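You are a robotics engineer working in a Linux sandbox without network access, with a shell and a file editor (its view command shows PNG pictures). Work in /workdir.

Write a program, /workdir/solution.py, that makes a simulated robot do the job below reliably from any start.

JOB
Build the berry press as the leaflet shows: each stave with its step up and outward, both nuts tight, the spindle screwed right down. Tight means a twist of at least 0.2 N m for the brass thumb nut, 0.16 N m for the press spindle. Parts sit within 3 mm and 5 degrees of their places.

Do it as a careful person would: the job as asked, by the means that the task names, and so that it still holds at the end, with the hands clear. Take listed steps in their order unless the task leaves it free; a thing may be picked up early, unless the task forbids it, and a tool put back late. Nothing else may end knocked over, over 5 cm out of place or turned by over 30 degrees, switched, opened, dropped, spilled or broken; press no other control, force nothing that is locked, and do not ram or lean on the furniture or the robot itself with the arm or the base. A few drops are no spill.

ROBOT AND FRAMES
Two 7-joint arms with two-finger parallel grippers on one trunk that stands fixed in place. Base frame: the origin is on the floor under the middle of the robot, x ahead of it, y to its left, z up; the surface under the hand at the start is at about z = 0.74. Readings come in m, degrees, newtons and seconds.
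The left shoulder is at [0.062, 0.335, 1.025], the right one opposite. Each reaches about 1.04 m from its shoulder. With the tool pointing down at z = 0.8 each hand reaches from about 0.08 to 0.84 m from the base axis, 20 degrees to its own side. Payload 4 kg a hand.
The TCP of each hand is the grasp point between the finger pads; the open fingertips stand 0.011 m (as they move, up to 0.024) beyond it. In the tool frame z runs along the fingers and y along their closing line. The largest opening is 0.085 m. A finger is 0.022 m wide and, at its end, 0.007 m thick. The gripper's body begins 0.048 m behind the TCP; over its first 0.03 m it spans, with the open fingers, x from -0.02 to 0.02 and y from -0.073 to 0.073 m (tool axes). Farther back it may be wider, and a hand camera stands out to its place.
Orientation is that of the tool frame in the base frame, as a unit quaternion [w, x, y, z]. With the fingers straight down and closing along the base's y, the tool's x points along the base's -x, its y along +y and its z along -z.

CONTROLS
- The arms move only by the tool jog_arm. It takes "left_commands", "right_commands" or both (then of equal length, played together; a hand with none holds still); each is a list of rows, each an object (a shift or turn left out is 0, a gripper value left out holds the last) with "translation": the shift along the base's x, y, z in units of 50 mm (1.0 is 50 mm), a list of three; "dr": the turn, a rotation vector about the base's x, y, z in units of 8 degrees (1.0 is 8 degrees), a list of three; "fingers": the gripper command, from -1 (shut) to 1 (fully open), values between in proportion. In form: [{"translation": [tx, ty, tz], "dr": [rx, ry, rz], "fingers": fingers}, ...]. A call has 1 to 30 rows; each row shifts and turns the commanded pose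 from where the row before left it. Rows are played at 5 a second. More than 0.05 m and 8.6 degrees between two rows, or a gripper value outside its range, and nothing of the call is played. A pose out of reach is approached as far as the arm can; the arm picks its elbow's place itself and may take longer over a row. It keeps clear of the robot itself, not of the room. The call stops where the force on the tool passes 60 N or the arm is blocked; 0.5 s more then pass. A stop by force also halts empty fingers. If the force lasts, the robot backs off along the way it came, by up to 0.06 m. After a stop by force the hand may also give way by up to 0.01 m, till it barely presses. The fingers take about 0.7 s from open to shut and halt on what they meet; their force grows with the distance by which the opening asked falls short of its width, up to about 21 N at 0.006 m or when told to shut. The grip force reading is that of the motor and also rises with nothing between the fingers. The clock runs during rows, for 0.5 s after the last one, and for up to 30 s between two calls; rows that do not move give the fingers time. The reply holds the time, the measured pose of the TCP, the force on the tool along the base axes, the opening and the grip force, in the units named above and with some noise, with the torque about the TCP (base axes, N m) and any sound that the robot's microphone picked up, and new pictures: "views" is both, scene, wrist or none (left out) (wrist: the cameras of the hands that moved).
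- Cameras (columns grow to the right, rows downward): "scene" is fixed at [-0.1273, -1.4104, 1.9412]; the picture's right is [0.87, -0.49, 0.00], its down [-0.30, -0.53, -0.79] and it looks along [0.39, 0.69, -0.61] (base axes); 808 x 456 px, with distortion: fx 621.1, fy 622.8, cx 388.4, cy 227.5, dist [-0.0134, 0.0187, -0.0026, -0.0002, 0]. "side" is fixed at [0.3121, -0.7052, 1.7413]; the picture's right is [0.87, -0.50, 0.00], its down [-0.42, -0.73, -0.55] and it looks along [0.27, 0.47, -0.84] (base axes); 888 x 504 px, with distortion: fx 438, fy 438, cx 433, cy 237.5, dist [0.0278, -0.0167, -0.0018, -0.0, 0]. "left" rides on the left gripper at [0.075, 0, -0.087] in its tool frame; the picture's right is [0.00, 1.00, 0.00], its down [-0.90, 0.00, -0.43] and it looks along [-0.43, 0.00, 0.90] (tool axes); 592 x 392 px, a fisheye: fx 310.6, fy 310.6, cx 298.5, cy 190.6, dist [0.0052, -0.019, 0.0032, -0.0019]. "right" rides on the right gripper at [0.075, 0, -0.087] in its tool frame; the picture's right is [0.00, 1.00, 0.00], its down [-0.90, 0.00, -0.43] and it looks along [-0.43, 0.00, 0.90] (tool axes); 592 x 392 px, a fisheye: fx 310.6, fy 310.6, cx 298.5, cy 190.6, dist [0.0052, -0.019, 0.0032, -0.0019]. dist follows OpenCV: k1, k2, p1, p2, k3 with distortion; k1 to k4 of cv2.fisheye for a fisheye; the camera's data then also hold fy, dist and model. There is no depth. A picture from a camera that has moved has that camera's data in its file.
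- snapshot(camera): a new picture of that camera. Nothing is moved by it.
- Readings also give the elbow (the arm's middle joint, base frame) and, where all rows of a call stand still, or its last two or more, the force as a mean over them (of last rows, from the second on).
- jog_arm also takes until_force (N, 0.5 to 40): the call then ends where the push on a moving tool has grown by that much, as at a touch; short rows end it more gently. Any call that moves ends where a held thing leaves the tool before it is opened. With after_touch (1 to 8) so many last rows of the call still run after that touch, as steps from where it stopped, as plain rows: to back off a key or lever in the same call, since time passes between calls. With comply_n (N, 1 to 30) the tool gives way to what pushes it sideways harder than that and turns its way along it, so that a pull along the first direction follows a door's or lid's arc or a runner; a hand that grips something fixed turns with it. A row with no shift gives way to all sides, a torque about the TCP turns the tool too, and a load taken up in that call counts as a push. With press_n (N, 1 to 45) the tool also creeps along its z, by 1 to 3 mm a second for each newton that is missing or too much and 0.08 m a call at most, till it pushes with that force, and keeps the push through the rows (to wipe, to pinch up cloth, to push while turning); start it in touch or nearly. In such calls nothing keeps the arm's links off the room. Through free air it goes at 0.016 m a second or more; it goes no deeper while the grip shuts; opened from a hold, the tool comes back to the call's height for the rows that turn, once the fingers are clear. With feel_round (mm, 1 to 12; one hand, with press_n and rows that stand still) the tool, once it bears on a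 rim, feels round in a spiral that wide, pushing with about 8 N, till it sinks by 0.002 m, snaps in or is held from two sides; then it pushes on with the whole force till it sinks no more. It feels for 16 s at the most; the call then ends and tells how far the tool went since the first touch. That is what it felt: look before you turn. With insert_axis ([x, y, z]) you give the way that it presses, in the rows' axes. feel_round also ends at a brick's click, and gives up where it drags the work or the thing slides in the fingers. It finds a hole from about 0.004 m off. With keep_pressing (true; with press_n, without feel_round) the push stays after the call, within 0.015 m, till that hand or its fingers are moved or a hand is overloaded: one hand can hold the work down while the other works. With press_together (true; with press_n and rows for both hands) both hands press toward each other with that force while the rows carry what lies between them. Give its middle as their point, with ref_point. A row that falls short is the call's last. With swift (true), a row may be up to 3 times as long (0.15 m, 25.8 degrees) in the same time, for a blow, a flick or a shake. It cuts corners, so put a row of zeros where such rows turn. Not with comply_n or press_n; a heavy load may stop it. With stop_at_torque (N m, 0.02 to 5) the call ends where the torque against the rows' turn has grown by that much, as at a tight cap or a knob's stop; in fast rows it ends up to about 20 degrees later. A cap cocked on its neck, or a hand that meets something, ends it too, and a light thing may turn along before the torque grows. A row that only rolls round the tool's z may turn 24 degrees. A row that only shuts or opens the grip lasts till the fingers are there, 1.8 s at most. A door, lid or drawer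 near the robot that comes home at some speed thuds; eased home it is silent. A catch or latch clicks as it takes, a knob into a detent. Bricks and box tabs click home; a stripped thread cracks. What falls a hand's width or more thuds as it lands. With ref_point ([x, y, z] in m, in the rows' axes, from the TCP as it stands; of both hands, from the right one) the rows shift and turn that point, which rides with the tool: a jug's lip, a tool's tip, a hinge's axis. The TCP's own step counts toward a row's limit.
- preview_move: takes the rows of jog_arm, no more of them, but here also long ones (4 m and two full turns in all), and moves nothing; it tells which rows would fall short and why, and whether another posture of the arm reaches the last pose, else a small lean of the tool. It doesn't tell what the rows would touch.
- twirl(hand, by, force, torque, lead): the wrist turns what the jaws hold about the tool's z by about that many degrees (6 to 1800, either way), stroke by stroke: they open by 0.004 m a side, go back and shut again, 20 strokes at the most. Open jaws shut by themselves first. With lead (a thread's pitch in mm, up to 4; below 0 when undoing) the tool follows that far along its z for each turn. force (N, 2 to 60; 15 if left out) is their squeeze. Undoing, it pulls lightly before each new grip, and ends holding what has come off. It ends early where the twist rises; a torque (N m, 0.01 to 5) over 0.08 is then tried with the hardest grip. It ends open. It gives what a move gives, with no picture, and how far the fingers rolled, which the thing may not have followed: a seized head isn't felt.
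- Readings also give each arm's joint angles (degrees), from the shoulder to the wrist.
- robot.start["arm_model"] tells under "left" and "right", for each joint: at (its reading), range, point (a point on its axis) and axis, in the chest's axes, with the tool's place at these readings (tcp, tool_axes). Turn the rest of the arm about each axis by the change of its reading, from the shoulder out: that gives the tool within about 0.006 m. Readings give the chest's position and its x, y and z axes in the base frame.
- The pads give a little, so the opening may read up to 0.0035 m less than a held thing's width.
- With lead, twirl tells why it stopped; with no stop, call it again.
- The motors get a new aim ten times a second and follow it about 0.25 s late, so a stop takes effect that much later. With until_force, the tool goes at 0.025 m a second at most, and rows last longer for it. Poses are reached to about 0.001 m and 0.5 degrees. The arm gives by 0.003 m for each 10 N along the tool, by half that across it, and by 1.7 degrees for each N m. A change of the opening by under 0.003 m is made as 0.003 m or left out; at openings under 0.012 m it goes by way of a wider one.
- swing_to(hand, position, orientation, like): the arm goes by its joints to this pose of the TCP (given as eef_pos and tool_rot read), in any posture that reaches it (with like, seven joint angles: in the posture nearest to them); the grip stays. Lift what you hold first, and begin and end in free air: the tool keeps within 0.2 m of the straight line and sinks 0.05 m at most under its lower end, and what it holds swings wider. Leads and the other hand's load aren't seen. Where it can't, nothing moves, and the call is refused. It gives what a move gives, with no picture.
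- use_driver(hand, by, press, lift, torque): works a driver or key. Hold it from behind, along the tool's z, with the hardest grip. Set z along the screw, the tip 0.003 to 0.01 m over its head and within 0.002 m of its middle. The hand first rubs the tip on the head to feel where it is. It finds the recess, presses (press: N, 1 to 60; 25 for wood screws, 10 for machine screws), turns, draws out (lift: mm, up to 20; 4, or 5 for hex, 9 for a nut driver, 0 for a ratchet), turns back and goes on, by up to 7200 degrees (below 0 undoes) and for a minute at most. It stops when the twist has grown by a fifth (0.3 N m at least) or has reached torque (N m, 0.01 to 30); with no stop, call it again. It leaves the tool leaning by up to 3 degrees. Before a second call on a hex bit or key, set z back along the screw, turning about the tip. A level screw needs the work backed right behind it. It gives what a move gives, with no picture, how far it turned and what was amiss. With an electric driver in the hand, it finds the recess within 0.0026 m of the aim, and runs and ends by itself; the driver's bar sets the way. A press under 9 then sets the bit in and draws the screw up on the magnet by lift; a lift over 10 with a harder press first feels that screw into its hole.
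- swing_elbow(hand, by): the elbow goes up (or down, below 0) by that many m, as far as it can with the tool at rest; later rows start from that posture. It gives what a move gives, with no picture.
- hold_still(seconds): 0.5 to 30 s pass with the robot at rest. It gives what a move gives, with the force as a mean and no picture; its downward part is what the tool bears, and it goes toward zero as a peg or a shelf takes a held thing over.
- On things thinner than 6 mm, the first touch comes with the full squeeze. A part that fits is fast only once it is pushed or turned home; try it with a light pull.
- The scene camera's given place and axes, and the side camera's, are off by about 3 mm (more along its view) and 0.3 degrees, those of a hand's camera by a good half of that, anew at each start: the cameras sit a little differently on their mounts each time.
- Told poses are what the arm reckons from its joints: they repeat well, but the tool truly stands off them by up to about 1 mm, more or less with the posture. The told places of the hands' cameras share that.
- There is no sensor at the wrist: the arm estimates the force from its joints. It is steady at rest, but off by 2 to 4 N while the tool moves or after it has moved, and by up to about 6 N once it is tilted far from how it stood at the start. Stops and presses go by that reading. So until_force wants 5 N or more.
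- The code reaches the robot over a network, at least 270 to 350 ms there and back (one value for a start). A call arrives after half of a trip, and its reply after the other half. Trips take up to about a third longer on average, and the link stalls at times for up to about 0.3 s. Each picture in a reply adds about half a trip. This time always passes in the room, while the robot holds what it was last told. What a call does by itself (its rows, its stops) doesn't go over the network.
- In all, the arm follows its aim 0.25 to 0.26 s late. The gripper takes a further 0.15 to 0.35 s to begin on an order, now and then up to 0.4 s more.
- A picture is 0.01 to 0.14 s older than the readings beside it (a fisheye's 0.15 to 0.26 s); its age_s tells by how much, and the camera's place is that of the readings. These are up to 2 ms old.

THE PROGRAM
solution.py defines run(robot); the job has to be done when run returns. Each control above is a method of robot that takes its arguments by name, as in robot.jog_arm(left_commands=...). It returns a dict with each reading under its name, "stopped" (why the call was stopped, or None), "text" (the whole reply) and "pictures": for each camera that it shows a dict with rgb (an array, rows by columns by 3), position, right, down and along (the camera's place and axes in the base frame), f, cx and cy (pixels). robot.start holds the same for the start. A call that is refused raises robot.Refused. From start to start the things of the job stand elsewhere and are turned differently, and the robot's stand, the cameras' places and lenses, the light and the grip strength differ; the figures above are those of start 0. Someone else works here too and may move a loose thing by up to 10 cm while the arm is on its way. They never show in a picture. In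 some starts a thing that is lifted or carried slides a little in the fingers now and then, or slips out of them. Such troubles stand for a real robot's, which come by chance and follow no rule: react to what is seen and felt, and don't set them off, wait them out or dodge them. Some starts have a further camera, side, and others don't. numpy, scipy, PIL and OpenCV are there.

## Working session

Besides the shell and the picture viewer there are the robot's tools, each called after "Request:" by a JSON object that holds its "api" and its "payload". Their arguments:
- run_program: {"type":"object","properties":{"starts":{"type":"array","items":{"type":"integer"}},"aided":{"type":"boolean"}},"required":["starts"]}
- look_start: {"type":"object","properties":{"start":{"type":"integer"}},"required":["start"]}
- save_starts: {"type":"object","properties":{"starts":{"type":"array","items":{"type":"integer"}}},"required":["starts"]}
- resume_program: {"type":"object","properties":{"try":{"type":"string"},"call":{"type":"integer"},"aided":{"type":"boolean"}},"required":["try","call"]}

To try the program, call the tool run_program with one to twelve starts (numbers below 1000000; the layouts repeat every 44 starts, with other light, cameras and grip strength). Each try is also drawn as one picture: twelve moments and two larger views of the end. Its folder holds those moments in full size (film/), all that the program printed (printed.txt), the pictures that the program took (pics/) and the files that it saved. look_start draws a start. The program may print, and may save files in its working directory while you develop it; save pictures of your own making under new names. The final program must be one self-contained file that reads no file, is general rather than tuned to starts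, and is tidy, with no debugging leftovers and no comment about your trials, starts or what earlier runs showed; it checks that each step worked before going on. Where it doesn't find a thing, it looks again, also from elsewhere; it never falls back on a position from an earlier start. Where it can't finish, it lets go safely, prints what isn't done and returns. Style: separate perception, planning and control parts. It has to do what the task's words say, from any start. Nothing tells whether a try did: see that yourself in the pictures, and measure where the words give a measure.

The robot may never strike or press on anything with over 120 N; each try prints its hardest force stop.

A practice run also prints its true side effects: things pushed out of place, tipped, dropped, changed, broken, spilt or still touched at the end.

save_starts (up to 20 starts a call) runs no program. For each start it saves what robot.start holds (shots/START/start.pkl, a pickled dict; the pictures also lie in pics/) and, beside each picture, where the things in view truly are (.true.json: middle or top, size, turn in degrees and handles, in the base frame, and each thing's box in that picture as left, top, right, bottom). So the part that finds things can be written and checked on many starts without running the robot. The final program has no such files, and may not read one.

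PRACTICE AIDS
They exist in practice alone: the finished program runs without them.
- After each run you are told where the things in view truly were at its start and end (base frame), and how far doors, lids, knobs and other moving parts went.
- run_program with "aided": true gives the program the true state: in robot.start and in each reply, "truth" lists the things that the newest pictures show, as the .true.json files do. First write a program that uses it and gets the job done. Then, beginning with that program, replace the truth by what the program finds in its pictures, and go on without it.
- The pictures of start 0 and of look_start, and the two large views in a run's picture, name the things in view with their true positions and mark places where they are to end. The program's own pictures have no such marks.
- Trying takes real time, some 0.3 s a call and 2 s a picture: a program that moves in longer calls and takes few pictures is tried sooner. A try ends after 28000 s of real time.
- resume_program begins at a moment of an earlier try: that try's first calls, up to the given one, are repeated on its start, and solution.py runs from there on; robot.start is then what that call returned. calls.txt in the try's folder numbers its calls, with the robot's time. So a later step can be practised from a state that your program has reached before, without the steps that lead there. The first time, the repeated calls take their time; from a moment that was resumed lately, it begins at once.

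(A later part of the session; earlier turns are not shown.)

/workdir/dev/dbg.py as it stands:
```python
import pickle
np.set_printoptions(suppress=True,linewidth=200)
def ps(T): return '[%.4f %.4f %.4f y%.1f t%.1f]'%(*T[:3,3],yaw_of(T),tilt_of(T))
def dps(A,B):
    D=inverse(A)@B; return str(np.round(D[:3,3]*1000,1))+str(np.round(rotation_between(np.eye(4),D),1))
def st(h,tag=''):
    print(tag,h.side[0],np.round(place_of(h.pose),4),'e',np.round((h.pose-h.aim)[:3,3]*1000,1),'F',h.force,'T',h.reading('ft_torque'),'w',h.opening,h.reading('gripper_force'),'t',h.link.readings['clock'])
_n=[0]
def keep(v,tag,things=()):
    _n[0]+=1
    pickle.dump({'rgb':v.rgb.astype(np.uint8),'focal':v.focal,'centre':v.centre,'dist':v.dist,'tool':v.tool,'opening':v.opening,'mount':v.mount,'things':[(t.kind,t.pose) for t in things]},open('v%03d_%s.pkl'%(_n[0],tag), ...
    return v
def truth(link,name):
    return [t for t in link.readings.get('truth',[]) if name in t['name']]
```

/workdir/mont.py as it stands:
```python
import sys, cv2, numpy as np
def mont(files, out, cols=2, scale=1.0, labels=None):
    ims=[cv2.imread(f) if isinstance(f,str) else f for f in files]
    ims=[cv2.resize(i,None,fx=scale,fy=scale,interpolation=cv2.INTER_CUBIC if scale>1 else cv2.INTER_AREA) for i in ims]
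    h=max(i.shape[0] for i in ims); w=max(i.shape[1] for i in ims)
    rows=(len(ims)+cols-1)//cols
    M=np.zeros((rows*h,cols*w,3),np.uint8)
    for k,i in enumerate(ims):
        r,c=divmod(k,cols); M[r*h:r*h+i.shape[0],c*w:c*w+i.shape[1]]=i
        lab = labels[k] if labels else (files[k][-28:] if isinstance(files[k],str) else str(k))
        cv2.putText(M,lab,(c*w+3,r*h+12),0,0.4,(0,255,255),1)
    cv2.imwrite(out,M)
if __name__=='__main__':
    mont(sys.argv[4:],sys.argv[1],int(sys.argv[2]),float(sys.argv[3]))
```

```bash
cd /workdir; cat src/h_job.py
```

```text
# =====================================================================================
# The job
# =====================================================================================

ATTEMPTS = 12
REAR_SLOTS, FRONT_SLOTS = (3, 4, 5, 6, 7), (8, 9, 0, 1, 2)
NUT_SEAT = BASE_TOP + POST_HEIGHT + BEAM_HEIGHT
SPINDLE_SEAT = BASE_TOP + PAN_PLATE + STAMP_HEIGHT
NUT_TORQUE, SPINDLE_TORQUE = 0.33, 0.22
# How far a tall part may have slid in the fingers unseen.
SLIDE = 0.022


class Job(Worker):
    """The leaflet's steps. Each can be taken again after a mishap."""

    def steps(self):
        return [("finding the parts", self.find_parts),
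                ("placing the base", self.place_base),
                ("the pan", self.fit_pan),
                ("checking the cameras", self.check_cameras),
                *((f"the stave in slot {slot + 1}", functools.partial(self.fit_stave, slot)) for slot in REAR_SLOTS + FRONT_SLOTS),
                ("the hoop", self.fit_hoop),
                ("the stamp", self.fit_stamp),
                *((f"post {k + 1}", functools.partial(self.fit_post, rod)) for k, rod in enumerate(RODS)),
                ("the beam", self.fit_beam),
                *((f"{verb} nut {k + 1}", functools.partial(step, rod)) for k, rod in enumerate(RODS)
                  for verb, step in (("starting", self.start_nut), ("tightening", self.tighten_nut))),
                ("starting the spindle", self.start_spindle),
                ("screwing the spindle down", self.screw_spindle)]

    def persist(self, step):
        """Takes a step; after a mishap it sorts things out and tries again."""
        self.tried_grips = []
        for attempt in range(ATTEMPTS):
            try:
                if attempt:
                    self.clear_hands()
                    self.survey()
                return step()
            except Trouble as trouble:
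                print(f"Trouble: {trouble}.")
        raise Trouble(f"it failed {ATTEMPTS} times")

    # ---- What the steps share

    def nearest(self, names):
        """Of these parts, the one whose fitting was begun, or else the loose one that is nearest to a shoulder."""
        if self.scene.handled in set(names) - self.scene.fitted:
            return self.scene.handled
        loose = [name for name in names if name in self.scene.things and name not in self.scene.fitted]
        if not loose:
            raise Trouble(f"no loose {kind_of(names[0])} has been found")
        return min(loose, key=lambda name: min(gap(self.scene[name].pose, frame(place)) for place in SHOULDER.values()))

    def obtain(self, name, reference, place, rise, turn=0.0):
        """Gets a part into the hand that can bring it to `place`, which is given in the frame of
        the thing `reference`. Gives that hand, and the place turned so that it suits the grip."""
        places = turns_of(place, kind_of(name))
        for _ in range(6):
            points = self.scene.obstacles(name)
            goals = [self.scene[reference].pose @ place for place in places]

            def placing(side, grip):
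                return choose_goal(side, grip, goals, rise, points, turn=turn)

            side, grip = choose_grip(self.scene[name], fitting_grips(kind_of(name)), points,
                                     lambda s, g: placing(s, g)[1], self.tried_grips)
            if side is not None:
                hand, index = self.use(side), placing(side, grip)[0]
                if kind_of(name) != "stave":
                    self.measure(reference, self.look_round(hand, self.sighting_point(reference, goals[index])))
                self.take(hand, name, grip)
                return hand, places[index]
            self.set_aside(name)
        raise Trouble(f"no hand can bring the {name} to its place")

    def sighting_point(self, reference, goal):
        height = {"base": ROD_TOP - 0.05, "pan": PAN_PLATE, "beam": BEAM_HEIGHT}[reference]
        return np.array([*goal[:2, 3], self.scene[reference].pose[2, 3] + height])

    def line_up(self, hand, reference, place, height):
        """Looks from this height over a place at the load and at what it goes on. Gives the load's goal."""
        goal = self.scene[reference].pose @ place
        self.travel(hand, raised(hand.pose_for(goal), height))
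        view = hand.look()
        self.measure_load(hand, [view])
        fit = locate(self.scene[reference], [view], [*self.scene.others(reference), hand.carried])
        if fit.count >= 30 and (fit.support < 0.25 or gap(fit.pose, self.scene[reference].pose) > 0.01):
            raise Trouble(f"the {reference} is not seen where it was")
        return goal

    def insert(self, name, reference, place, entry, slack=0.003):
        """Fits a part that has to find its way in at the height `entry` over its place. Gives the hand."""
        hand, place = self.obtain(name, reference, place, entry + 0.016)
        goal = self.seat(hand, lambda: self.line_up(hand, reference, place, entry + 0.016), entry, max(entry - 0.008, entry / 2))
        self.bottom_out(hand, goal, slack)
        self.leave(hand, goal)
        return hand

    def leave(self, hand, goal):
        """Lets go of a part in its place and checks that it stays there."""
        name = hand.load_name
        self.let_go(hand, goal, HOVER)
        if presence(self.scene[name], [hand.look()], self.scene.others(name)) < 0.25:
            raise Trouble(f"the {name} did not stay in its place")
        self.scene.fitted.add(name)

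    def drop_in(self, hand, goal, spots):
        """Lets a part slide down the last of the way by itself. Looks from two sides whether it has,
        and rubs on the highest of these spots on it if it has not."""
        name, height = hand.load_name, hand.carried.pose[2, 3] - goal[2, 3]
        self.let_go(hand, goal, HOVER)
        for _ in range(4):
            views = self.look_round(hand, apply(goal, spots).mean(axis=0))
            fit = locate_hanging(self.scene[name], views, self.scene.others(name), height)
            if not fit.good(0.35):
                raise Trouble(f"the {name} did not stay in its place")
            tops = apply(fit.pose, spots)
            over = tops[:, 2] - apply(goal, spots)[:, 2]
            if over.mean() < 0.005:
                self.scene.fitted.add(name)
                return
            self.rub_on(hand, tops[over.argmax()])
        self.scene[name].pose = fit.pose
        raise Trouble(f"the {name} does not go all the way down")

    # ---- The steps

    def find_parts(self):
        if not self.surveys:
            for hand in self.hands.values():
                self.swing_clear(hand)
            self.survey()
        missing = [name for name in ("base", "leaflet", *LOOSE) if name not in self.scene.things and name != "block"]
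        if missing and self.surveys < 3:
            raise Trouble(f"not seen: {', '.join(missing)}")
        near, far = sorted(SHOULDER, key=lambda side: gap(frame(SHOULDER[side]), self.scene["pan"].pose))
        self.calibrate(self.use(near))
        with contextlib.suppress(Trouble):
            self.calibrate(self.use(far))
        rack = self.scene["rack"]
        fit = locate_rack(rack, self.look_about(apply(rack.pose, (0, 0, STAVE_STEP))))
        if not fit.good(0.35):
            raise Trouble("the rack is not seen where it was")
        self.scene.put("rack", fit.pose)

    def place_base(self):
        """Brings the base to where both hands can reach all of the press."""
        base = self.scene["base"]
        self.measure("base", self.look_round(self.use("left"), apply(base.pose, (0, 0, 0.1)), 0.3))
        site, names = choose_site(self.scene)
        if site is not base.pose:
            kept_clear = np.vstack([base.at(blend(base.pose, site, share)).surface() for share in (0.5, 1)])
            for name in names:
                self.set_aside(name, kept_clear)
            self.carry_base(site)

    def fit_pan(self):
        """The pins leave the pan some play; it is set down again if it is far off their middle."""
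        for allowed in (0.0012, 0.0016, 0.003):
            self.scene.fitted.discard("pan")
            hand = self.insert("pan", "base", ON_BASE, PIN_HEIGHT)
            views = self.look_round(hand, apply(self.scene["pan"].pose, (0, 0, PAN_PLATE)), 0.3)
            self.measure("base", views)
            self.measure("pan", views)
            miss = inverse(self.scene["base"].pose @ ON_BASE) @ self.scene["pan"].pose
            if max(gap(miss, np.eye(4)), SLOT_RADIUS * abs(math.radians(yaw_of(miss)))) < allowed:
                return
        raise Trouble("the pan is off the middle of the base")

    def check_cameras(self):
        for side in SHOULDER:
            self.calibrate(self.use(side))

    def fit_stave(self, slot):
        hand, place = self.obtain(self.nearest(STAVES), "pan", PAN_SLOTS[slot], 0.1)
        pan = self.scene["pan"]

        def line_up():
            goal = pan.pose @ place
            lookout = raised(hand.pose_for(goal), STAVE_LENGTH + 0.012)
            self.travel(hand, shifted(lookout, (place_of(pan.pose) - place_of(goal) + 0.02 * lookout[:3, 0]) * (1, 1, 0)))
            view = hand.look()
            self.measure_load(hand, [view])
            if abs(apply(hand.load.pose, (TAB_MIDDLE, 0, STAVE_STEP))[1]) > 0.0027:
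                hand.load.pose = hand.load.pose @ frame(yaw=180)
                raise Trouble("the stave is the wrong way round in the fingers")
            self.measure("pan", [view])
            goal = pan.pose @ place
            hand.move(raised(hand.pose_for(goal), STAVE_LENGTH + 0.008), raised(hand.pose_for(goal), 0.03), pace=STEADY)
            return goal

        goal = self.seat(hand, line_up, PAN_PLATE - SLOT_FLOOR, 0.012)
        self.bottom_out(hand, goal, 0.008)
        self.leave(hand, goal)

    def fit_hoop(self):
        """The inner finger stops on the staves' tops; from there the hoop slides down onto their steps."""
        lift = 0.014
        hand, place = self.obtain("hoop", "pan", frame((0, 0, SLOT_FLOOR + STAVE_STEP + lift)), 0.03)
        goal = self.seat(hand, lambda: self.line_up(hand, "pan", place, 0.03), STAVE_LENGTH - STAVE_STEP - lift, 0.002)
        self.drop_in(hand, raised(goal, -lift), ring(HOOP_RADIUS + 0.005, HOOP_HEIGHT, 10))

    def fit_stamp(self):
        self.insert("stamp", "pan", frame((0, 0, PAN_PLATE)), SLOT_FLOOR + STAVE_LENGTH - PAN_PLATE, SLIDE)

    def fit_post(self, rod):
        self.insert(self.nearest(POSTS), "base", ON_BASE @ rod, ROD_TOP - BASE_TOP, SLIDE)

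    def fit_beam(self):
        """The beam tips in the fingers where a rod misses its hole; that end is then tried round about."""
        entry = ROD_TOP - BASE_TOP - POST_HEIGHT
        hand, place = self.obtain("beam", "base", ON_BASE @ frame((0, 0, POST_HEIGHT), 90), entry + 0.016)
        goal = self.line_up(hand, "base", place, entry + 0.016)
        tries = np.zeros(2, int)
        while tries.max() < len(SEARCH):
            ends = apply(goal, BEAM_HOLES) + 0.0012 * SEARCH[tries]
            hover = raised(hand.pose_for(frame(ends.mean(axis=0), bearing(ends[1] - ends[0]))), entry + 0.003)
            hand.move(raised(hover, 0.003), hover, pace=0.01)
            hand.settle(hover, place_of(hand.load.pose), 0.0006, ROD_Y)
            self.measure_load(hand, [hand.look()])
            before = hand.load.pose
            stopped = hand.touch(-0.009 * UP)
            self.measure_load(hand, [hand.look()])
            risen = apply(hand.carried.pose, BEAM_HOLES)[:, 2] - apply(hand.pose @ before, BEAM_HOLES)[:, 2]
            caught = risen - risen[::-1] > 0.0045
            if not (stopped or caught.any()):
                hand.touch(-0.007 * UP)
                return self.drop_in(hand, goal, 0.7 * BEAM_HOLES + BEAM_HEIGHT * UP)
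            tries += caught if caught.any() else 1
            hand.move(raised(hand.aim, 0.016), pace=SLOW)
        raise Trouble("the beam does not go onto the rods")

    def measure_on_thread(self, hand, name):
        """Corrects the height and turn of a nut or the spindle. Gives its height over the table."""
        thing = self.scene[name]
        fit = locate_on_axis(thing, [hand.look()])
        if not fit.good(0.3):
            raise Trouble(f"the {name} is not seen on its thread")
        thing.pose = frame((*thing.pose[:2, 3], fit.pose[2, 3]), yaw_of(fit.pose))
        return thing.pose[2, 3] - TABLE_Z

    def start_nut(self, rod):
        """Slips a nut over a rod's end, down to where its thread begins."""
        entry = ROD_TOP - THREAD_TOP
        name = self.nearest(NUTS)
        hand, place = self.obtain(name, "base", rod @ frame((0, 0, THREAD_TOP)), entry + 0.03)
        goal = self.seat(hand, lambda: self.line_up(hand, "base", place, entry + 0.025), entry, entry / 2, 0.0007)
        self.bottom_out(hand, goal)
        self.let_go(hand, goal, 0)
        self.measure_on_thread(hand, name)
        self.scene.fitted.add(name)

    def tighten_nut(self, rod):
        axis = self.scene["base"].pose @ rod
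        name = min((nut for nut in NUTS if nut in self.scene.fitted), key=lambda nut: gap(self.scene[nut].pose, axis))
        nut = self.scene[name]
        hand = self.use(min(SHOULDER, key=lambda side: gap(self.hands[side].aim, axis) + 0.1 * gap(frame(SHOULDER[side]), axis)))
        grip = Grip((0, 0, 0.003), 0, azimuth(hand.side, place_of(axis)), 0, 0.026, 0.012)
        hand.set_opening(grip.opening)
        self.travel(hand, raised(frame(place_of(nut.pose)) @ grip.pose, 0.03))
        for _ in range(16):
            height = self.measure_on_thread(hand, name)
            pose = frame(place_of(nut.pose)) @ grip.pose
            hand.move(pose, pace=0.01)
            hand.settle(pose)
            tight = hand.twirl(360 * max(1.0, min(2.5, (height - NUT_SEAT) / NUT_PITCH)), NUT_PITCH, NUT_TORQUE)
            if tight and self.measure_on_thread(hand, name) < NUT_SEAT + 0.004:
                hand.move(raised(hand.aim, HOVER), pace=STEADY)
                return
        raise Trouble(f"the {name} does not get tight")

    def start_spindle(self):
        """Sets the spindle into the bush and turns it till a light pull shows that the thread has caught."""
        turn = -24
        hand, place = self.obtain("spindle", "beam", frame((0, 0, BEAM_HEIGHT)), 0.03, turn)
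        goal = self.line_up(hand, "beam", place, 0.03)
        helper = self.partner(hand)
        helper.set_opening(MAX_OPENING)
        side_view = choose_side_view(helper.side, place_of(goal) + 0.02 * UP, yaw_of(goal), helper.body,
                                     self.surroundings(helper), [gripper(hand.pose_for(goal), hand.opening)])
        if side_view is not None:
            self.travel(helper, side_view)

        def looks():
            return [hand.look(), *([helper.look()] if side_view is not None else [])]

        for offset in SEARCH[:10]:
            hand.move(raised(hand.pose_for(goal), 0.008), pace=0.01)
            self.measure_load(hand, looks())
            hover = raised(hand.pose_for(shifted(goal, 0.0013 * offset)), 0.003)
            hand.move(hover, pace=SLOW)
            hand.settle(hover, place_of(hand.load.pose), 0.0003)
            hand.touch(-0.012 * UP)
            axis = frame(place_of(hand.carried.pose))
            hand.follow([axis @ frame(yaw=turn * share) @ inverse(axis) @ hand.aim for share in (0.25, 0.5, 0.75, 1)])
            low = hand.pose
            hand.go(raised(hand.aim, 0.007), pace=CREEP)
            hand.rest()
            held_back = hand.pose[2, 3] - low[2, 3] < 0.005
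            if not held_back:
                self.measure_load(hand, looks())
            if held_back or hand.carried.pose[2, 3] < goal[2, 3] + 0.001:
                hand.go(raised(hand.aim, -0.007), pace=SLOW, until_force=15)
                self.let_go(hand, frame(place_of(goal) - 0.0015 * UP, yaw_of(hand.carried.pose)), HOVER)
                self.scene.fitted.add("spindle")
                return
        raise Trouble("the spindle's thread does not catch")

    def screw_spindle(self):
        """Turns the spindle by the ends of its bar, half a turn at a time and gently for the last of the way."""
        spindle = self.scene["spindle"]
        hand = self.use(min(SHOULDER, key=lambda side: gap(frame(SHOULDER[side]), spindle.pose)))
        grip = Grip((0, 0, BAR_Z), 0.009, 0, 0, BAR_LENGTH, 0.015)
        middle = azimuth(hand.side, place_of(spindle.pose))

        def wound_back():
            return frame(place_of(spindle.pose), middle + 20 + wrap(yaw_of(spindle.pose) - middle - 20, 180)) @ grip.pose

        hand.set_opening(grip.opening)
        self.travel(hand, raised(wound_back(), 0.035))
        for _ in range(30):
            way = self.measure_on_thread(hand, "spindle") - SPINDLE_SEAT
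            hand.move(wound_back(), pace=0.01)
            hand.settle(wound_back(), tolerance=0.0006)
            hand.set_opening(0)
            if not hand.spans(BAR_LENGTH):
                hand.set_opening(grip.opening)
                raise Trouble("the fingers did not get hold of the spindle's bar")
            start, stroke = hand.pose, wrap(yaw_of(hand.aim) - middle) + 90
            brisk = np.clip(360 * (way - 0.002) / SPINDLE_PITCH, 0, stroke)
            stopped = (hand.roll(brisk, 20, SPINDLE_PITCH, stop_at_torque=0.45)
                       or hand.roll(stroke - brisk, 2, SPINDLE_PITCH, stop_at_torque=SPINDLE_TORQUE))
            twist = 0.0
            if stopped:
                hand.roll(4, 1)
                twist = hand.twist()
            rolled = (yaw_of(start) - yaw_of(hand.pose) + 20) % 360 - 20
            spindle.pose = spindle.pose @ frame((0, 0, -SPINDLE_PITCH * rolled / 360), -rolled)
            hand.set_opening(grip.opening)
            if stopped and twist - hand.twist() > 0.25 and self.measure_on_thread(hand, "spindle") < SPINDLE_SEAT + 0.002:
                hand.move(raised(hand.aim, 0.04), pace=STEADY)
                return
        raise Trouble("the spindle does not get tight")


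def run(robot):
    job = Job(robot)
    steps_left = job.steps()
    try:
        while steps_left:
            job.persist(steps_left[0][1])
            steps_left.pop(0)
        print("The press is built.")
    except Trouble as trouble:
        print(f"Giving up, as {trouble}. Not done: {', '.join(title for title, _ in steps_left)}.")
    for _ in range(3):
        with contextlib.suppress(Trouble):
            return job.clear_hands()
```

```bash
cd /workdir; cat src/f_control.py; awk -F'[][]' '$2>=54 && $2<=150' runs/062_start25/log.txt | grep -v "TRUTH\|] fit \|saved" | cut -c1-220 | head -130
```

```text
# =====================================================================================
# Control
# =====================================================================================

ROW_SHIFT, ROW_TURN, MAX_ROWS = 0.05, 8.0, 30
BRISK, STEADY, SLOW, CREEP = 0.04, 0.02, 0.006, 0.002


def quaternion(pose):
    x, y, z, w = Rotation.from_matrix(pose[:3, :3]).as_quat()
    return [float(w), float(x), float(y), float(z)]


def rows_along(start, poses):
    """Rows through the poses and the pose where they end. The robot reads three decimals,
    so each row makes up for the rounding of the one before."""
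    rows, now = [], start
    for pose in poses:
        shift = np.round((pose[:3, 3] - now[:3, 3]) / ROW_SHIFT, 3)
        turn = np.round(rotation_between(now, pose) / ROW_TURN, 3)
        rows.append({"translation": shift.tolist(), "dr": turn.tolist()})
        now = frame(now[:3, 3] + shift * ROW_SHIFT) @ turned(turn * ROW_TURN) @ frame(-now[:3, 3]) @ now
    return rows, now


def finger_row(opening):
    return {"fingers": float(np.clip(2 * opening / MAX_OPENING - 1, -1, 1))}


class Link:
    """The robot and its latest readings."""

    def __init__(self, robot):
        self.robot, self.readings = robot, robot.start

    def call(self, control, **arguments):
        try:
            reply = getattr(self.robot, control)(**arguments)
        except self.robot.Refused as refusal:
            raise Trouble(f"{control} was refused: {refusal}") from None
        if "left_eef_pos" in reply:
            self.readings = reply
        return reply


class Hand:
    """One arm with its gripper and camera.

    `aim` is the pose that it was last told; `load` is the thing that it holds, in the tool frame.
    """

    def __init__(self, link, side):
        self.link, self.side = link, side
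        self.aim = self.pose
        self.mount = np.eye(4)
        self.load, self.load_name, self.grip = None, None, None

    def reading(self, name):
        return self.link.readings[f"{self.side}_{name}"]

    @property
    def pose(self):
        w, x, y, z = self.reading("tool_rot")
        pose = frame(self.reading("eef_pos"))
        pose[:3, :3] = Rotation.from_quat([x, y, z, w]).as_matrix()
        return pose

    @property
    def opening(self):
        return self.reading("grip_width")

    @property
    def force(self):
        return np.array(self.reading("wrist_force"))

    @property
    def body(self):
        """The gripper with its load, in the tool frame."""
        return joined(gripper(np.eye(4), self.opening), *([self.load] if self.load else []))

    @property
    def carried(self):
        """The load where it is in the room."""
        return self.load.at(self.pose @ self.load.pose)

    def pose_for(self, goal):
        """The tool's pose that brings the load to this goal."""
        return goal @ inverse(self.load.pose)

    def spans(self, width):
        """Whether the shut fingers have something of this width between them."""
        return max(0.0012, width - 0.004) < self.opening < width + 0.003

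    @property
    def empty(self):
        """Whether the shut fingers have met each other."""
        return self.opening < 0.0012

    def play(self, rows, **options):
        return self.link.call("jog_arm", **{f"{self.side}_commands": rows}, **options)

    def follow(self, poses, **options):
        """Goes through the poses, one row each. Gives the reason if the arm stopped early."""
        for first in range(0, len(poses), MAX_ROWS):
            rows, end = rows_along(self.aim, poses[first:first + MAX_ROWS])
            reply = self.play(rows, **options)
            self.aim = self.pose if reply["stopped"] or "press_n" in options else end
            if reply["stopped"]:
                return reply["stopped"]
        return None

    def go(self, *targets, pace=BRISK, **options):
        """Moves in straight lines from target to target."""
        poses, start = [], self.aim
        for target in targets:
            poses += line_between(self.side, start, target, pace)
            start = target
        return self.follow(poses, **options)

    def move(self, *targets, pace=BRISK):
        """Moves through free air, and makes sure that the hand arrives."""
        for _ in range(2):
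            start = self.aim
            stopped = self.go(*targets, pace=pace)
            if stopped:
                raise Trouble(f"the {self.side} hand {stopped}")
            miss = place_of(self.pose) - place_of(self.aim)
            if np.linalg.norm(miss) < 0.0035 and np.linalg.norm(rotation_between(self.pose, self.aim)) < 2:
                self.aim = shifted(self.aim, miss * 0.5 * (gap(start, self.aim) > 0.1))
                return
            self.aim, targets = self.pose, targets[-1:]
        raise Trouble(f"the {self.side} hand falls short of its aim")

    def settle(self, target, point=(0, 0, 0), tolerance=0.0004, span=0.0):
        """Trims the aim till a point in the tool frame, and all within a level `span` of it,
        is at the place that it has at `target`."""
        for _ in range(4):
            here = apply(self.pose, point)
            miss, turn = here - apply(target, point), rotation_between(target, self.pose)[2] * (span > 0)
            if np.linalg.norm(miss * (1, 1, 0.4)) + span * abs(math.radians(turn)) < tolerance:
                return
            self.go(frame(here - miss * (0.9, 0.9, 0.6), -0.9 * turn) @ frame(-here) @ self.aim)

    def touch(self, way, force=6.0, pace=CREEP):
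        """Shifts the hand by `way` or till it meets something. True if it did.
        The felt force can jump as the arm sets off, so a stop right there is tried once more."""
        start, origin, along = self.aim, self.pose, unit(np.asarray(way, float))
        for _ in range(2):
            stopped = self.go(shifted(start, way), pace=pace, until_force=force)
            if stopped and "row's line" in stopped:
                self.aim = shifted(start, along * (along @ (place_of(self.pose) - place_of(start))))
            if not stopped or gap(origin, self.pose) > 0.001:
                break
        return bool(stopped)

    def swing(self, target):
        """Takes the arm to the target in a posture with the elbow up and the wrist unwound."""
        self.link.call("swing_to", hand=self.side, position=place_of(target).tolist(),
                       orientation=quaternion(target), like=easy_joints(self.side, target))
        self.aim = target

    def roll(self, by, pace, pitch=0.0, **options):
        """Rolls the tool clockwise, following a thread of this pitch. Gives the reason if it stopped early."""
        angles = np.linspace(0, by, math.ceil(abs(by) / pace) + 1)[1:]
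        return self.follow([self.aim @ frame((0, 0, pitch * angle / 360), angle) for angle in angles], **options)

    def twirl(self, by, pitch, torque):
        """Screws a nut on, stroke by stroke, and unwinds the open hand. True if the twist has risen to the torque."""
        reply = self.link.call("twirl", hand=self.side, by=float(by), lead=1000 * pitch, torque=torque)
        self.aim = self.pose
        self.roll(self.reading("joint angles")[6] * (-1 if self.side == "left" else 1), 20)
        return "torque" in (reply["stopped"] or "")

    def twist(self):
        """The torque about the vertical that the tool feels at rest."""
        return self.rest(4)[f"{self.side}_ft_torque"][2]

    def rest(self, rows=2, **options):
        return self.play([{}] * rows, **options)

    def set_opening(self, opening):
        self.play([finger_row(opening)])

    def look(self):
        reply = self.rest(views="wrist")
        return View(reply["pictures"][self.side], place_of(self.pose), self.opening, self.mount)
[54] rack 3 ['0.75', '0.47']
[54] rack [-1. -0.  0.][0. 0. 0.]
[54] plan_move nut [0.5661 -0.3249 0.7400 y0.0 t0.0] -> ('left', '[0.4483 0.3875 0.7530 y30.0 t90.0]')
[58] locate nut 1 [-0.2  0.2  0. ][ 0.  0. -0.] 0.76 93 <measure
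[63] settle 4 [-1.  -0.6 -0.3] [0.4 0.6 0.1] [ 0.4  0.8 -0.1]
[64] touch [ -0.  -15.6 -15.6] False went -16.6 [0.5656 -0.3093 0.7706 y-89.6 t135.0] [ 0.9 -1.6  0.7]
[64] grip nut 1 left miss [-0.3  1.  -0.9] [0.5663 -0.3095 0.7714 y-90.0 t135.0] lean45
[67] TROUBLE the fingers did not get hold of the nut 1 < until set_aside take close_on close_on
[68] touch [  0.   0. 140.] False went 140.3 [0.5655 -0.2744 0.9474 y-89.7 t135.0] [ 1.2 -1.   0.1]
[70] touch [0. 0. 0.] False went 0.0 [0.2402 -0.4999 1.0799 y-45.0 t179.9] [-1.9 -0.4 -0.6]
[79] hunt nut 3 [0.6564 -0.3291 0.7400 y25.0 t0.0] mid [ 0.656 -0.329  0.747] 79s
[88] hunt nut 6 NONE 126s
[97] hunt nut 9 [0.6563 -0.3289 0.7400 y55.0 t0.0] mid [ 0.656 -0.329  0.747] 56s
[97] STATE nut 1 [0.6563 -0.3289 0.7400 y55.0 t0.0]
[97] plan_move nut [0.6563 -0.3289 0.7400 y55.0 t0.0] -> None
[97] plan_drag right [0.6563 -0.3289 0.7822 y-60.0 t180.0] [0.07 0.   0.  ]
[99] STOP jog_arm stopped in row 8 (right hand): the held thing left the tool; the commanded pose is now the measured one
[99] TROUBLE the right hand stopped in row 8 (right hand): the held thing left the tool; the commanded pose is now the measured one < until set_aside drag_clear travel move
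[100] touch [0. 0. 0.] False went 0.1 [0.2421 0.5002 1.0807 y44.9 t179.9] [ 2.7  0.1 -0.5]
[101] touch [0. 0. 0.] False went -0.1 [0.6491 -0.3032 0.9945 y-34.4 t179.8] [-0.8 -0.5 -1.7]
[111] hunt nut 3 [0.7236 -0.3326 0.7787 y91.7 t72.5] mid [ 0.731 -0.331  0.781] 67s
[120] hunt nut 6 [0.6997 -0.3423 0.7731 y18.0 t84.8] mid [ 0.698 -0.335  0.774] 85s
[120] STATE nut 1 [0.6997 -0.3423 0.7731 y18.0 t84.8]
[120] plan_move nut [0.6997 -0.3423 0.7731 y18.0 t84.8] -> None
[120] plan_drag right [0.6956 -0.3343 0.8140 y0.0 t180.0] [0.07 0.   0.  ]
[124] touch [  0.   0. -45.] True went -1.7 [0.6962 -0.3347 0.8423 y0.0 t179.8] [ 0.2 -0.7 -1.5]
[135] hunt nut 3 [0.7525 -0.3153 0.7712 y108.8 t79.2] mid [ 0.745 -0.317  0.773] 51s
[135] plan_move nut [0.7525 -0.3153 0.7712 y108.8 t79.2] -> None
[135] plan_drag right [0.7320 -0.3212 0.8122 y-0.0 t160.0] [0.035 0.    0.   ]
[137] STOP jog_arm stopped in row 5 (right hand): the force on the tool passed its limit at 60 N (the readings are from after the stop); the commanded pose is now the measured one
[137] TROUBLE the right hand stopped in row 5 (right hand): the force on the tool passed its limit at 60 N (the readings are from after the stop); the commanded pose is now the measured one < until set_aside drag_clear t
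[138] touch [0. 0. 0.] False went -0.2 [0.2410 0.5011 1.0806 y44.9 t179.9] [ 2.7 -0.3 -1. ]
[139] touch [0. 0. 0.] False went 0.0 [0.7228 -0.3202 0.8626 y-0.2 t160.1] [-2.1 -2.  -0.3]
[149] hunt nut 3 [0.7126 -0.3372 0.7603 y-38.6 t60.5] mid [ 0.706 -0.337  0.764] 51s
[149] STATE nut 1 [0.7126 -0.3372 0.7603 y-38.6 t60.5]
[149] plan_move nut [0.7126 -0.3372 0.7603 y-38.6 t60.5] -> None
[149] plan_drag right [0.7060 -0.3375 0.8062 y0.0 t180.0] [0.061 0.035 0.   ]
```

```bash
cd /workdir; ls runs/062_start25 runs/062_start25/pics | head -80; sed -n 54,70p runs/062_start25/calls.txt | cut -c1-200; cat dev/vu.py
```

```text
runs/062_start25:
calls.txt
film
film.png
log.txt
pics
printed.txt
s_0.pkl
s_r2.pkl
solution.py
v007_l.pkl
v009_l.pkl
v011_l.pkl
v013_l.pkl
v015_l.pkl
v020_r.pkl
v022_r.pkl
v024_r.pkl
v026_r.pkl
v028_r.pkl
v033_l.pkl
v035_l.pkl
v037_l.pkl
v041_r.pkl
v043_r.pkl
v045_r.pkl
v048_r.pkl
v051_r.pkl
v054_r.pkl
v058_l.pkl
v073_r.pkl
v076_r.pkl
v079_r.pkl
v082_r.pkl
v085_r.pkl
v088_r.pkl
v091_r.pkl
v094_r.pkl
v097_r.pkl
v105_r.pkl
v108_r.pkl
v111_r.pkl
v114_r.pkl
v117_r.pkl
v120_r.pkl
v129_r.pkl
v132_r.pkl
v135_r.pkl
v143_r.pkl
v146_r.pkl
v149_r.pkl
v158_r.pkl
v161_r.pkl
v164_r.pkl
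v167_r.pkl
v170_r.pkl
v173_r.pkl
v182_r.pkl
v185_r.pkl
v188_r.pkl
v191_r.pkl
v194_r.pkl
v197_r.pkl
v206_r.pkl
v210_r.pkl
v214_r.pkl
v217_r.pkl
v220_r.pkl
v223_r.pkl
v236_l.pkl
v238_l.pkl
v240_l.pkl
v242_l.pkl
v244_l.pkl
v249_r.pkl
v251_r.pkl
v253_r.pkl
v255_r.pkl
v257_r.pkl
v260_r.pkl
54 152.9 s jog_arm
55 186.2 s jog_arm
56 188.6 s jog_arm
57 195.3 s jog_arm
58 196.6 s jog_arm
59 198.0 s jog_arm
60 199.0 s jog_arm
61 200.2 s jog_arm
62 201.2 s jog_arm
63 202.3 s jog_arm
64 204.0 s jog_arm
65 205.6 s jog_arm
66 207.4 s jog_arm
67 208.9 s jog_arm
68 215.4 s jog_arm
69 221.8 s jog_arm
70 222.8 s jog_arm
import sys; sys.path.insert(0,'/workdir/dev'); sys.path.insert(0,'/workdir')
from core import *
import core, glob, pickle, json, os
from mont import mont
exec(open('/workdir/dev/dbg.py').read())
def lv(f):
    d=pickle.load(open(f,'rb'))
    if 'reading' in d:
        r=d['reading']; side=min(('left','right'),key=lambda s:np.linalg.norm(np.array(r[s+'_eef_pos'])-d['position']))
        w,x,y,z=r[side+'_tool_rot']; T=frame(r[side+'_eef_pos']); T[:3,:3]=Rotation.from_quat([x,y,z,w]).as_matrix()
        return View(d,T[:3,3],r[side+'_grip_width'])
    v=View.__new__(View); v.__dict__.update(d); v.rgb=v.rgb.astype(np.float32); v._free=None
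    if 'told' in d: v.tool[:3,:3]=d['told'][:3,:3]@CAMERA[:3,:3].T
    v.things=[Thing(k,p) for k,p in d['things'] if k in SHAPES]; v.name=f
    for k,val in getattr(View,'DEFAULTS',{}).items(): v.__dict__.setdefault(k,val)
    return v
def sv(s,side):
    r=pickle.load(open(f'/workdir/shots/{s}/start.pkl','rb'))
    w,x,y,z=r[side+'_tool_rot']; T=frame(r[side+'_eef_pos']); T[:3,:3]=Rotation.from_quat([x,y,z,w]).as_matrix()
    return View(r['pictures'][side],T[:3,3],r[side+'_grip_width'])
def draw(v,things=None,s=2,box=None,mask=False,others=(),g=1.0):
    things=getattr(v,'things',[]) if things is None else things
    im=(255*(v.rgb[:,:,::-1]/255)**g).astype(np.uint8)
    im=cv2.resize(im,None,fx=s,fy=s,interpolation=cv2.INTER_CUBIC)
    if mask:
        m=cv2.resize(v.free,None,fx=s,fy=s)>0.5; e=m^cv2.erode(m.astype(np.uint8),np.ones((3,3))).astype(bool); im[e]=(255,255,0)
    for t in things:
        P,_=visible_outline(t,v,others)
        if t.kind=='pan': P=np.vstack([P,apply(t.pose,PAN_HOLES)])
        for u in (v.project(P)+0.5)*s-0.5: cv2.circle(im,(int(round(u[0]*8)),int(round(u[1]*8))),5,(255,0,255),-1,cv2.LINE_AA,3)
    if box is not None:
        if np.ndim(box[0])==1:
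            c=v.project(np.array(box[0])); w=box[1]; h=box[2] if len(box)>2 else w; box=(c[0]-w,c[1]-h,c[0]+w,c[1]+h)
        x0,y0=int(box[0]*s),int(box[1]*s); W,H=int((box[2]-box[0])*s),int((box[3]-box[1])*s); B=1500
        im=cv2.copyMakeBorder(im,B,B,B,B,0)[y0+B:y0+B+H,x0+B:x0+B+W]
    return im
def show(ims,cols=3,out='v/a.png',labels=None): mont(ims,out,cols,1.0,labels)
def ortho(v,pose,half,res,z=0.0,hy=None):
    hy=half if hy is None else hy
    xs=np.arange(-half,half,res)+res/2; ys=np.arange(-hy,hy,res)+res/2
    X,Y=np.meshgrid(xs,-ys); P=apply(pose,np.stack([X,Y,np.full_like(X,z)],-1))
    u=v.project(P).astype(np.float32)
    return cv2.remap(v.rgb[:,:,::-1].astype(np.uint8),u,None,cv2.INTER_CUBIC)
def grid(im,half,res,step=0.01,hy=None):
    im=im.copy(); hy=half if hy is None else hy
    for x in np.arange(-int(half/step),int(half/step)+1)*step:
        for y in np.arange(-int(hy/step),int(hy/step)+1)*step:
            cv2.circle(im,(int(round(((x+half)/res-0.5)*8)),int(round(((hy-y)/res-0.5)*8))),8,(255,0,255) if (x or y) else (0,0,255),-1,cv2.LINE_AA,3)
    return im
def fl(run,pat): return sorted(glob.glob(f'/workdir/runs/{run:03d}_*/v*{pat}*.pkl'))
os.chdir('/workdir')
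def survey(s,run=None):
    d=sorted(glob.glob(f'/workdir/runs/{run or "03[89]"}_start{s}'))[-1]
    return [lv(f) for f in sorted(glob.glob(d+'/v*.pkl'))[:8]]
STARTS=[0,7,3,8,11,15,20,22,27,30,1,2,4,6]
def mosaic(vs,things=(),res=0.003,table=None):
    xs=np.arange(1.05,0.2,-res); ys=np.arange(0.8,-0.9,-res)
    X,Y=np.meshgrid(xs,ys,indexing='ij'); P=np.stack([X,Y,np.full_like(X,0.755)],-1)
    best=np.zeros(X.shape); im=np.zeros(X.shape+(3,))
    for v in vs:
        u=v.project(P); w=v.sample(v.free,u)/np.linalg.norm(P-v.eye,axis=-1); m=w>best; im[m]=v.sample(v.rgb,u)[m]; best[m]=w[m]
    im=np.ascontiguousarray(im[:,:,::-1].astype(np.uint8))
    px=lambda p:np.round(np.stack([(0.8-p[...,1])/res,(1.05-p[...,0])/res],-1)).astype(np.int32)
    for t in things:
        for s in t.solids: cv2.polylines(im,[cv2.convexHull(px(apply(t.pose@s.pose,s.surface(0.005))))],True,(255,0,255),1)
        if t.kind!='stave': cv2.putText(im,t.kind[:3],tuple(int(a) for a in px(place_of(t.pose))+(6,-6)),0,0.35,(0,255,255),1)
    if table is not None: cv2.polylines(im,[px(table)],True,(0,0,255),1)
    return im
def at(run,n,s=''): return lv(glob.glob(f'/workdir/runs/{run:03d}_start{s or "*"}/v{n:03d}_*.pkl')[0])
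def thing(v,kind,near=None):
    ts=[t for t in v.things if t.kind==kind]; return min(ts,key=lambda t:np.linalg.norm(place_of(t.pose)-(place_of(v.tool) if near is None else near)))
def rest(v,t): return [o for o in v.things if o is not t]
def sviews(run,s,n):
    """views of the survey that ended at call n"""
    fs=[f for f in sorted(glob.glob(f'/workdir/runs/{run:03d}_start{s}/v*.pkl'),key=lambda f:int(os.path.basename(f)[1:].split('_')[0])) if n-26<int(os.path.basename(f)[1:].split('_')[0])<=n]
    return [lv(f) for f in fs][-10:]
def state(run,s,tag):
    d=pickle.load(open(f'runs/{run:03d}_start{s}/s_{tag}.pkl','rb'))
    S=Scene(); S.things={n:Thing(k,p) for n,(k,p) in d['things'].items()}; S.__dict__.update(d['scene']); return S,d
```

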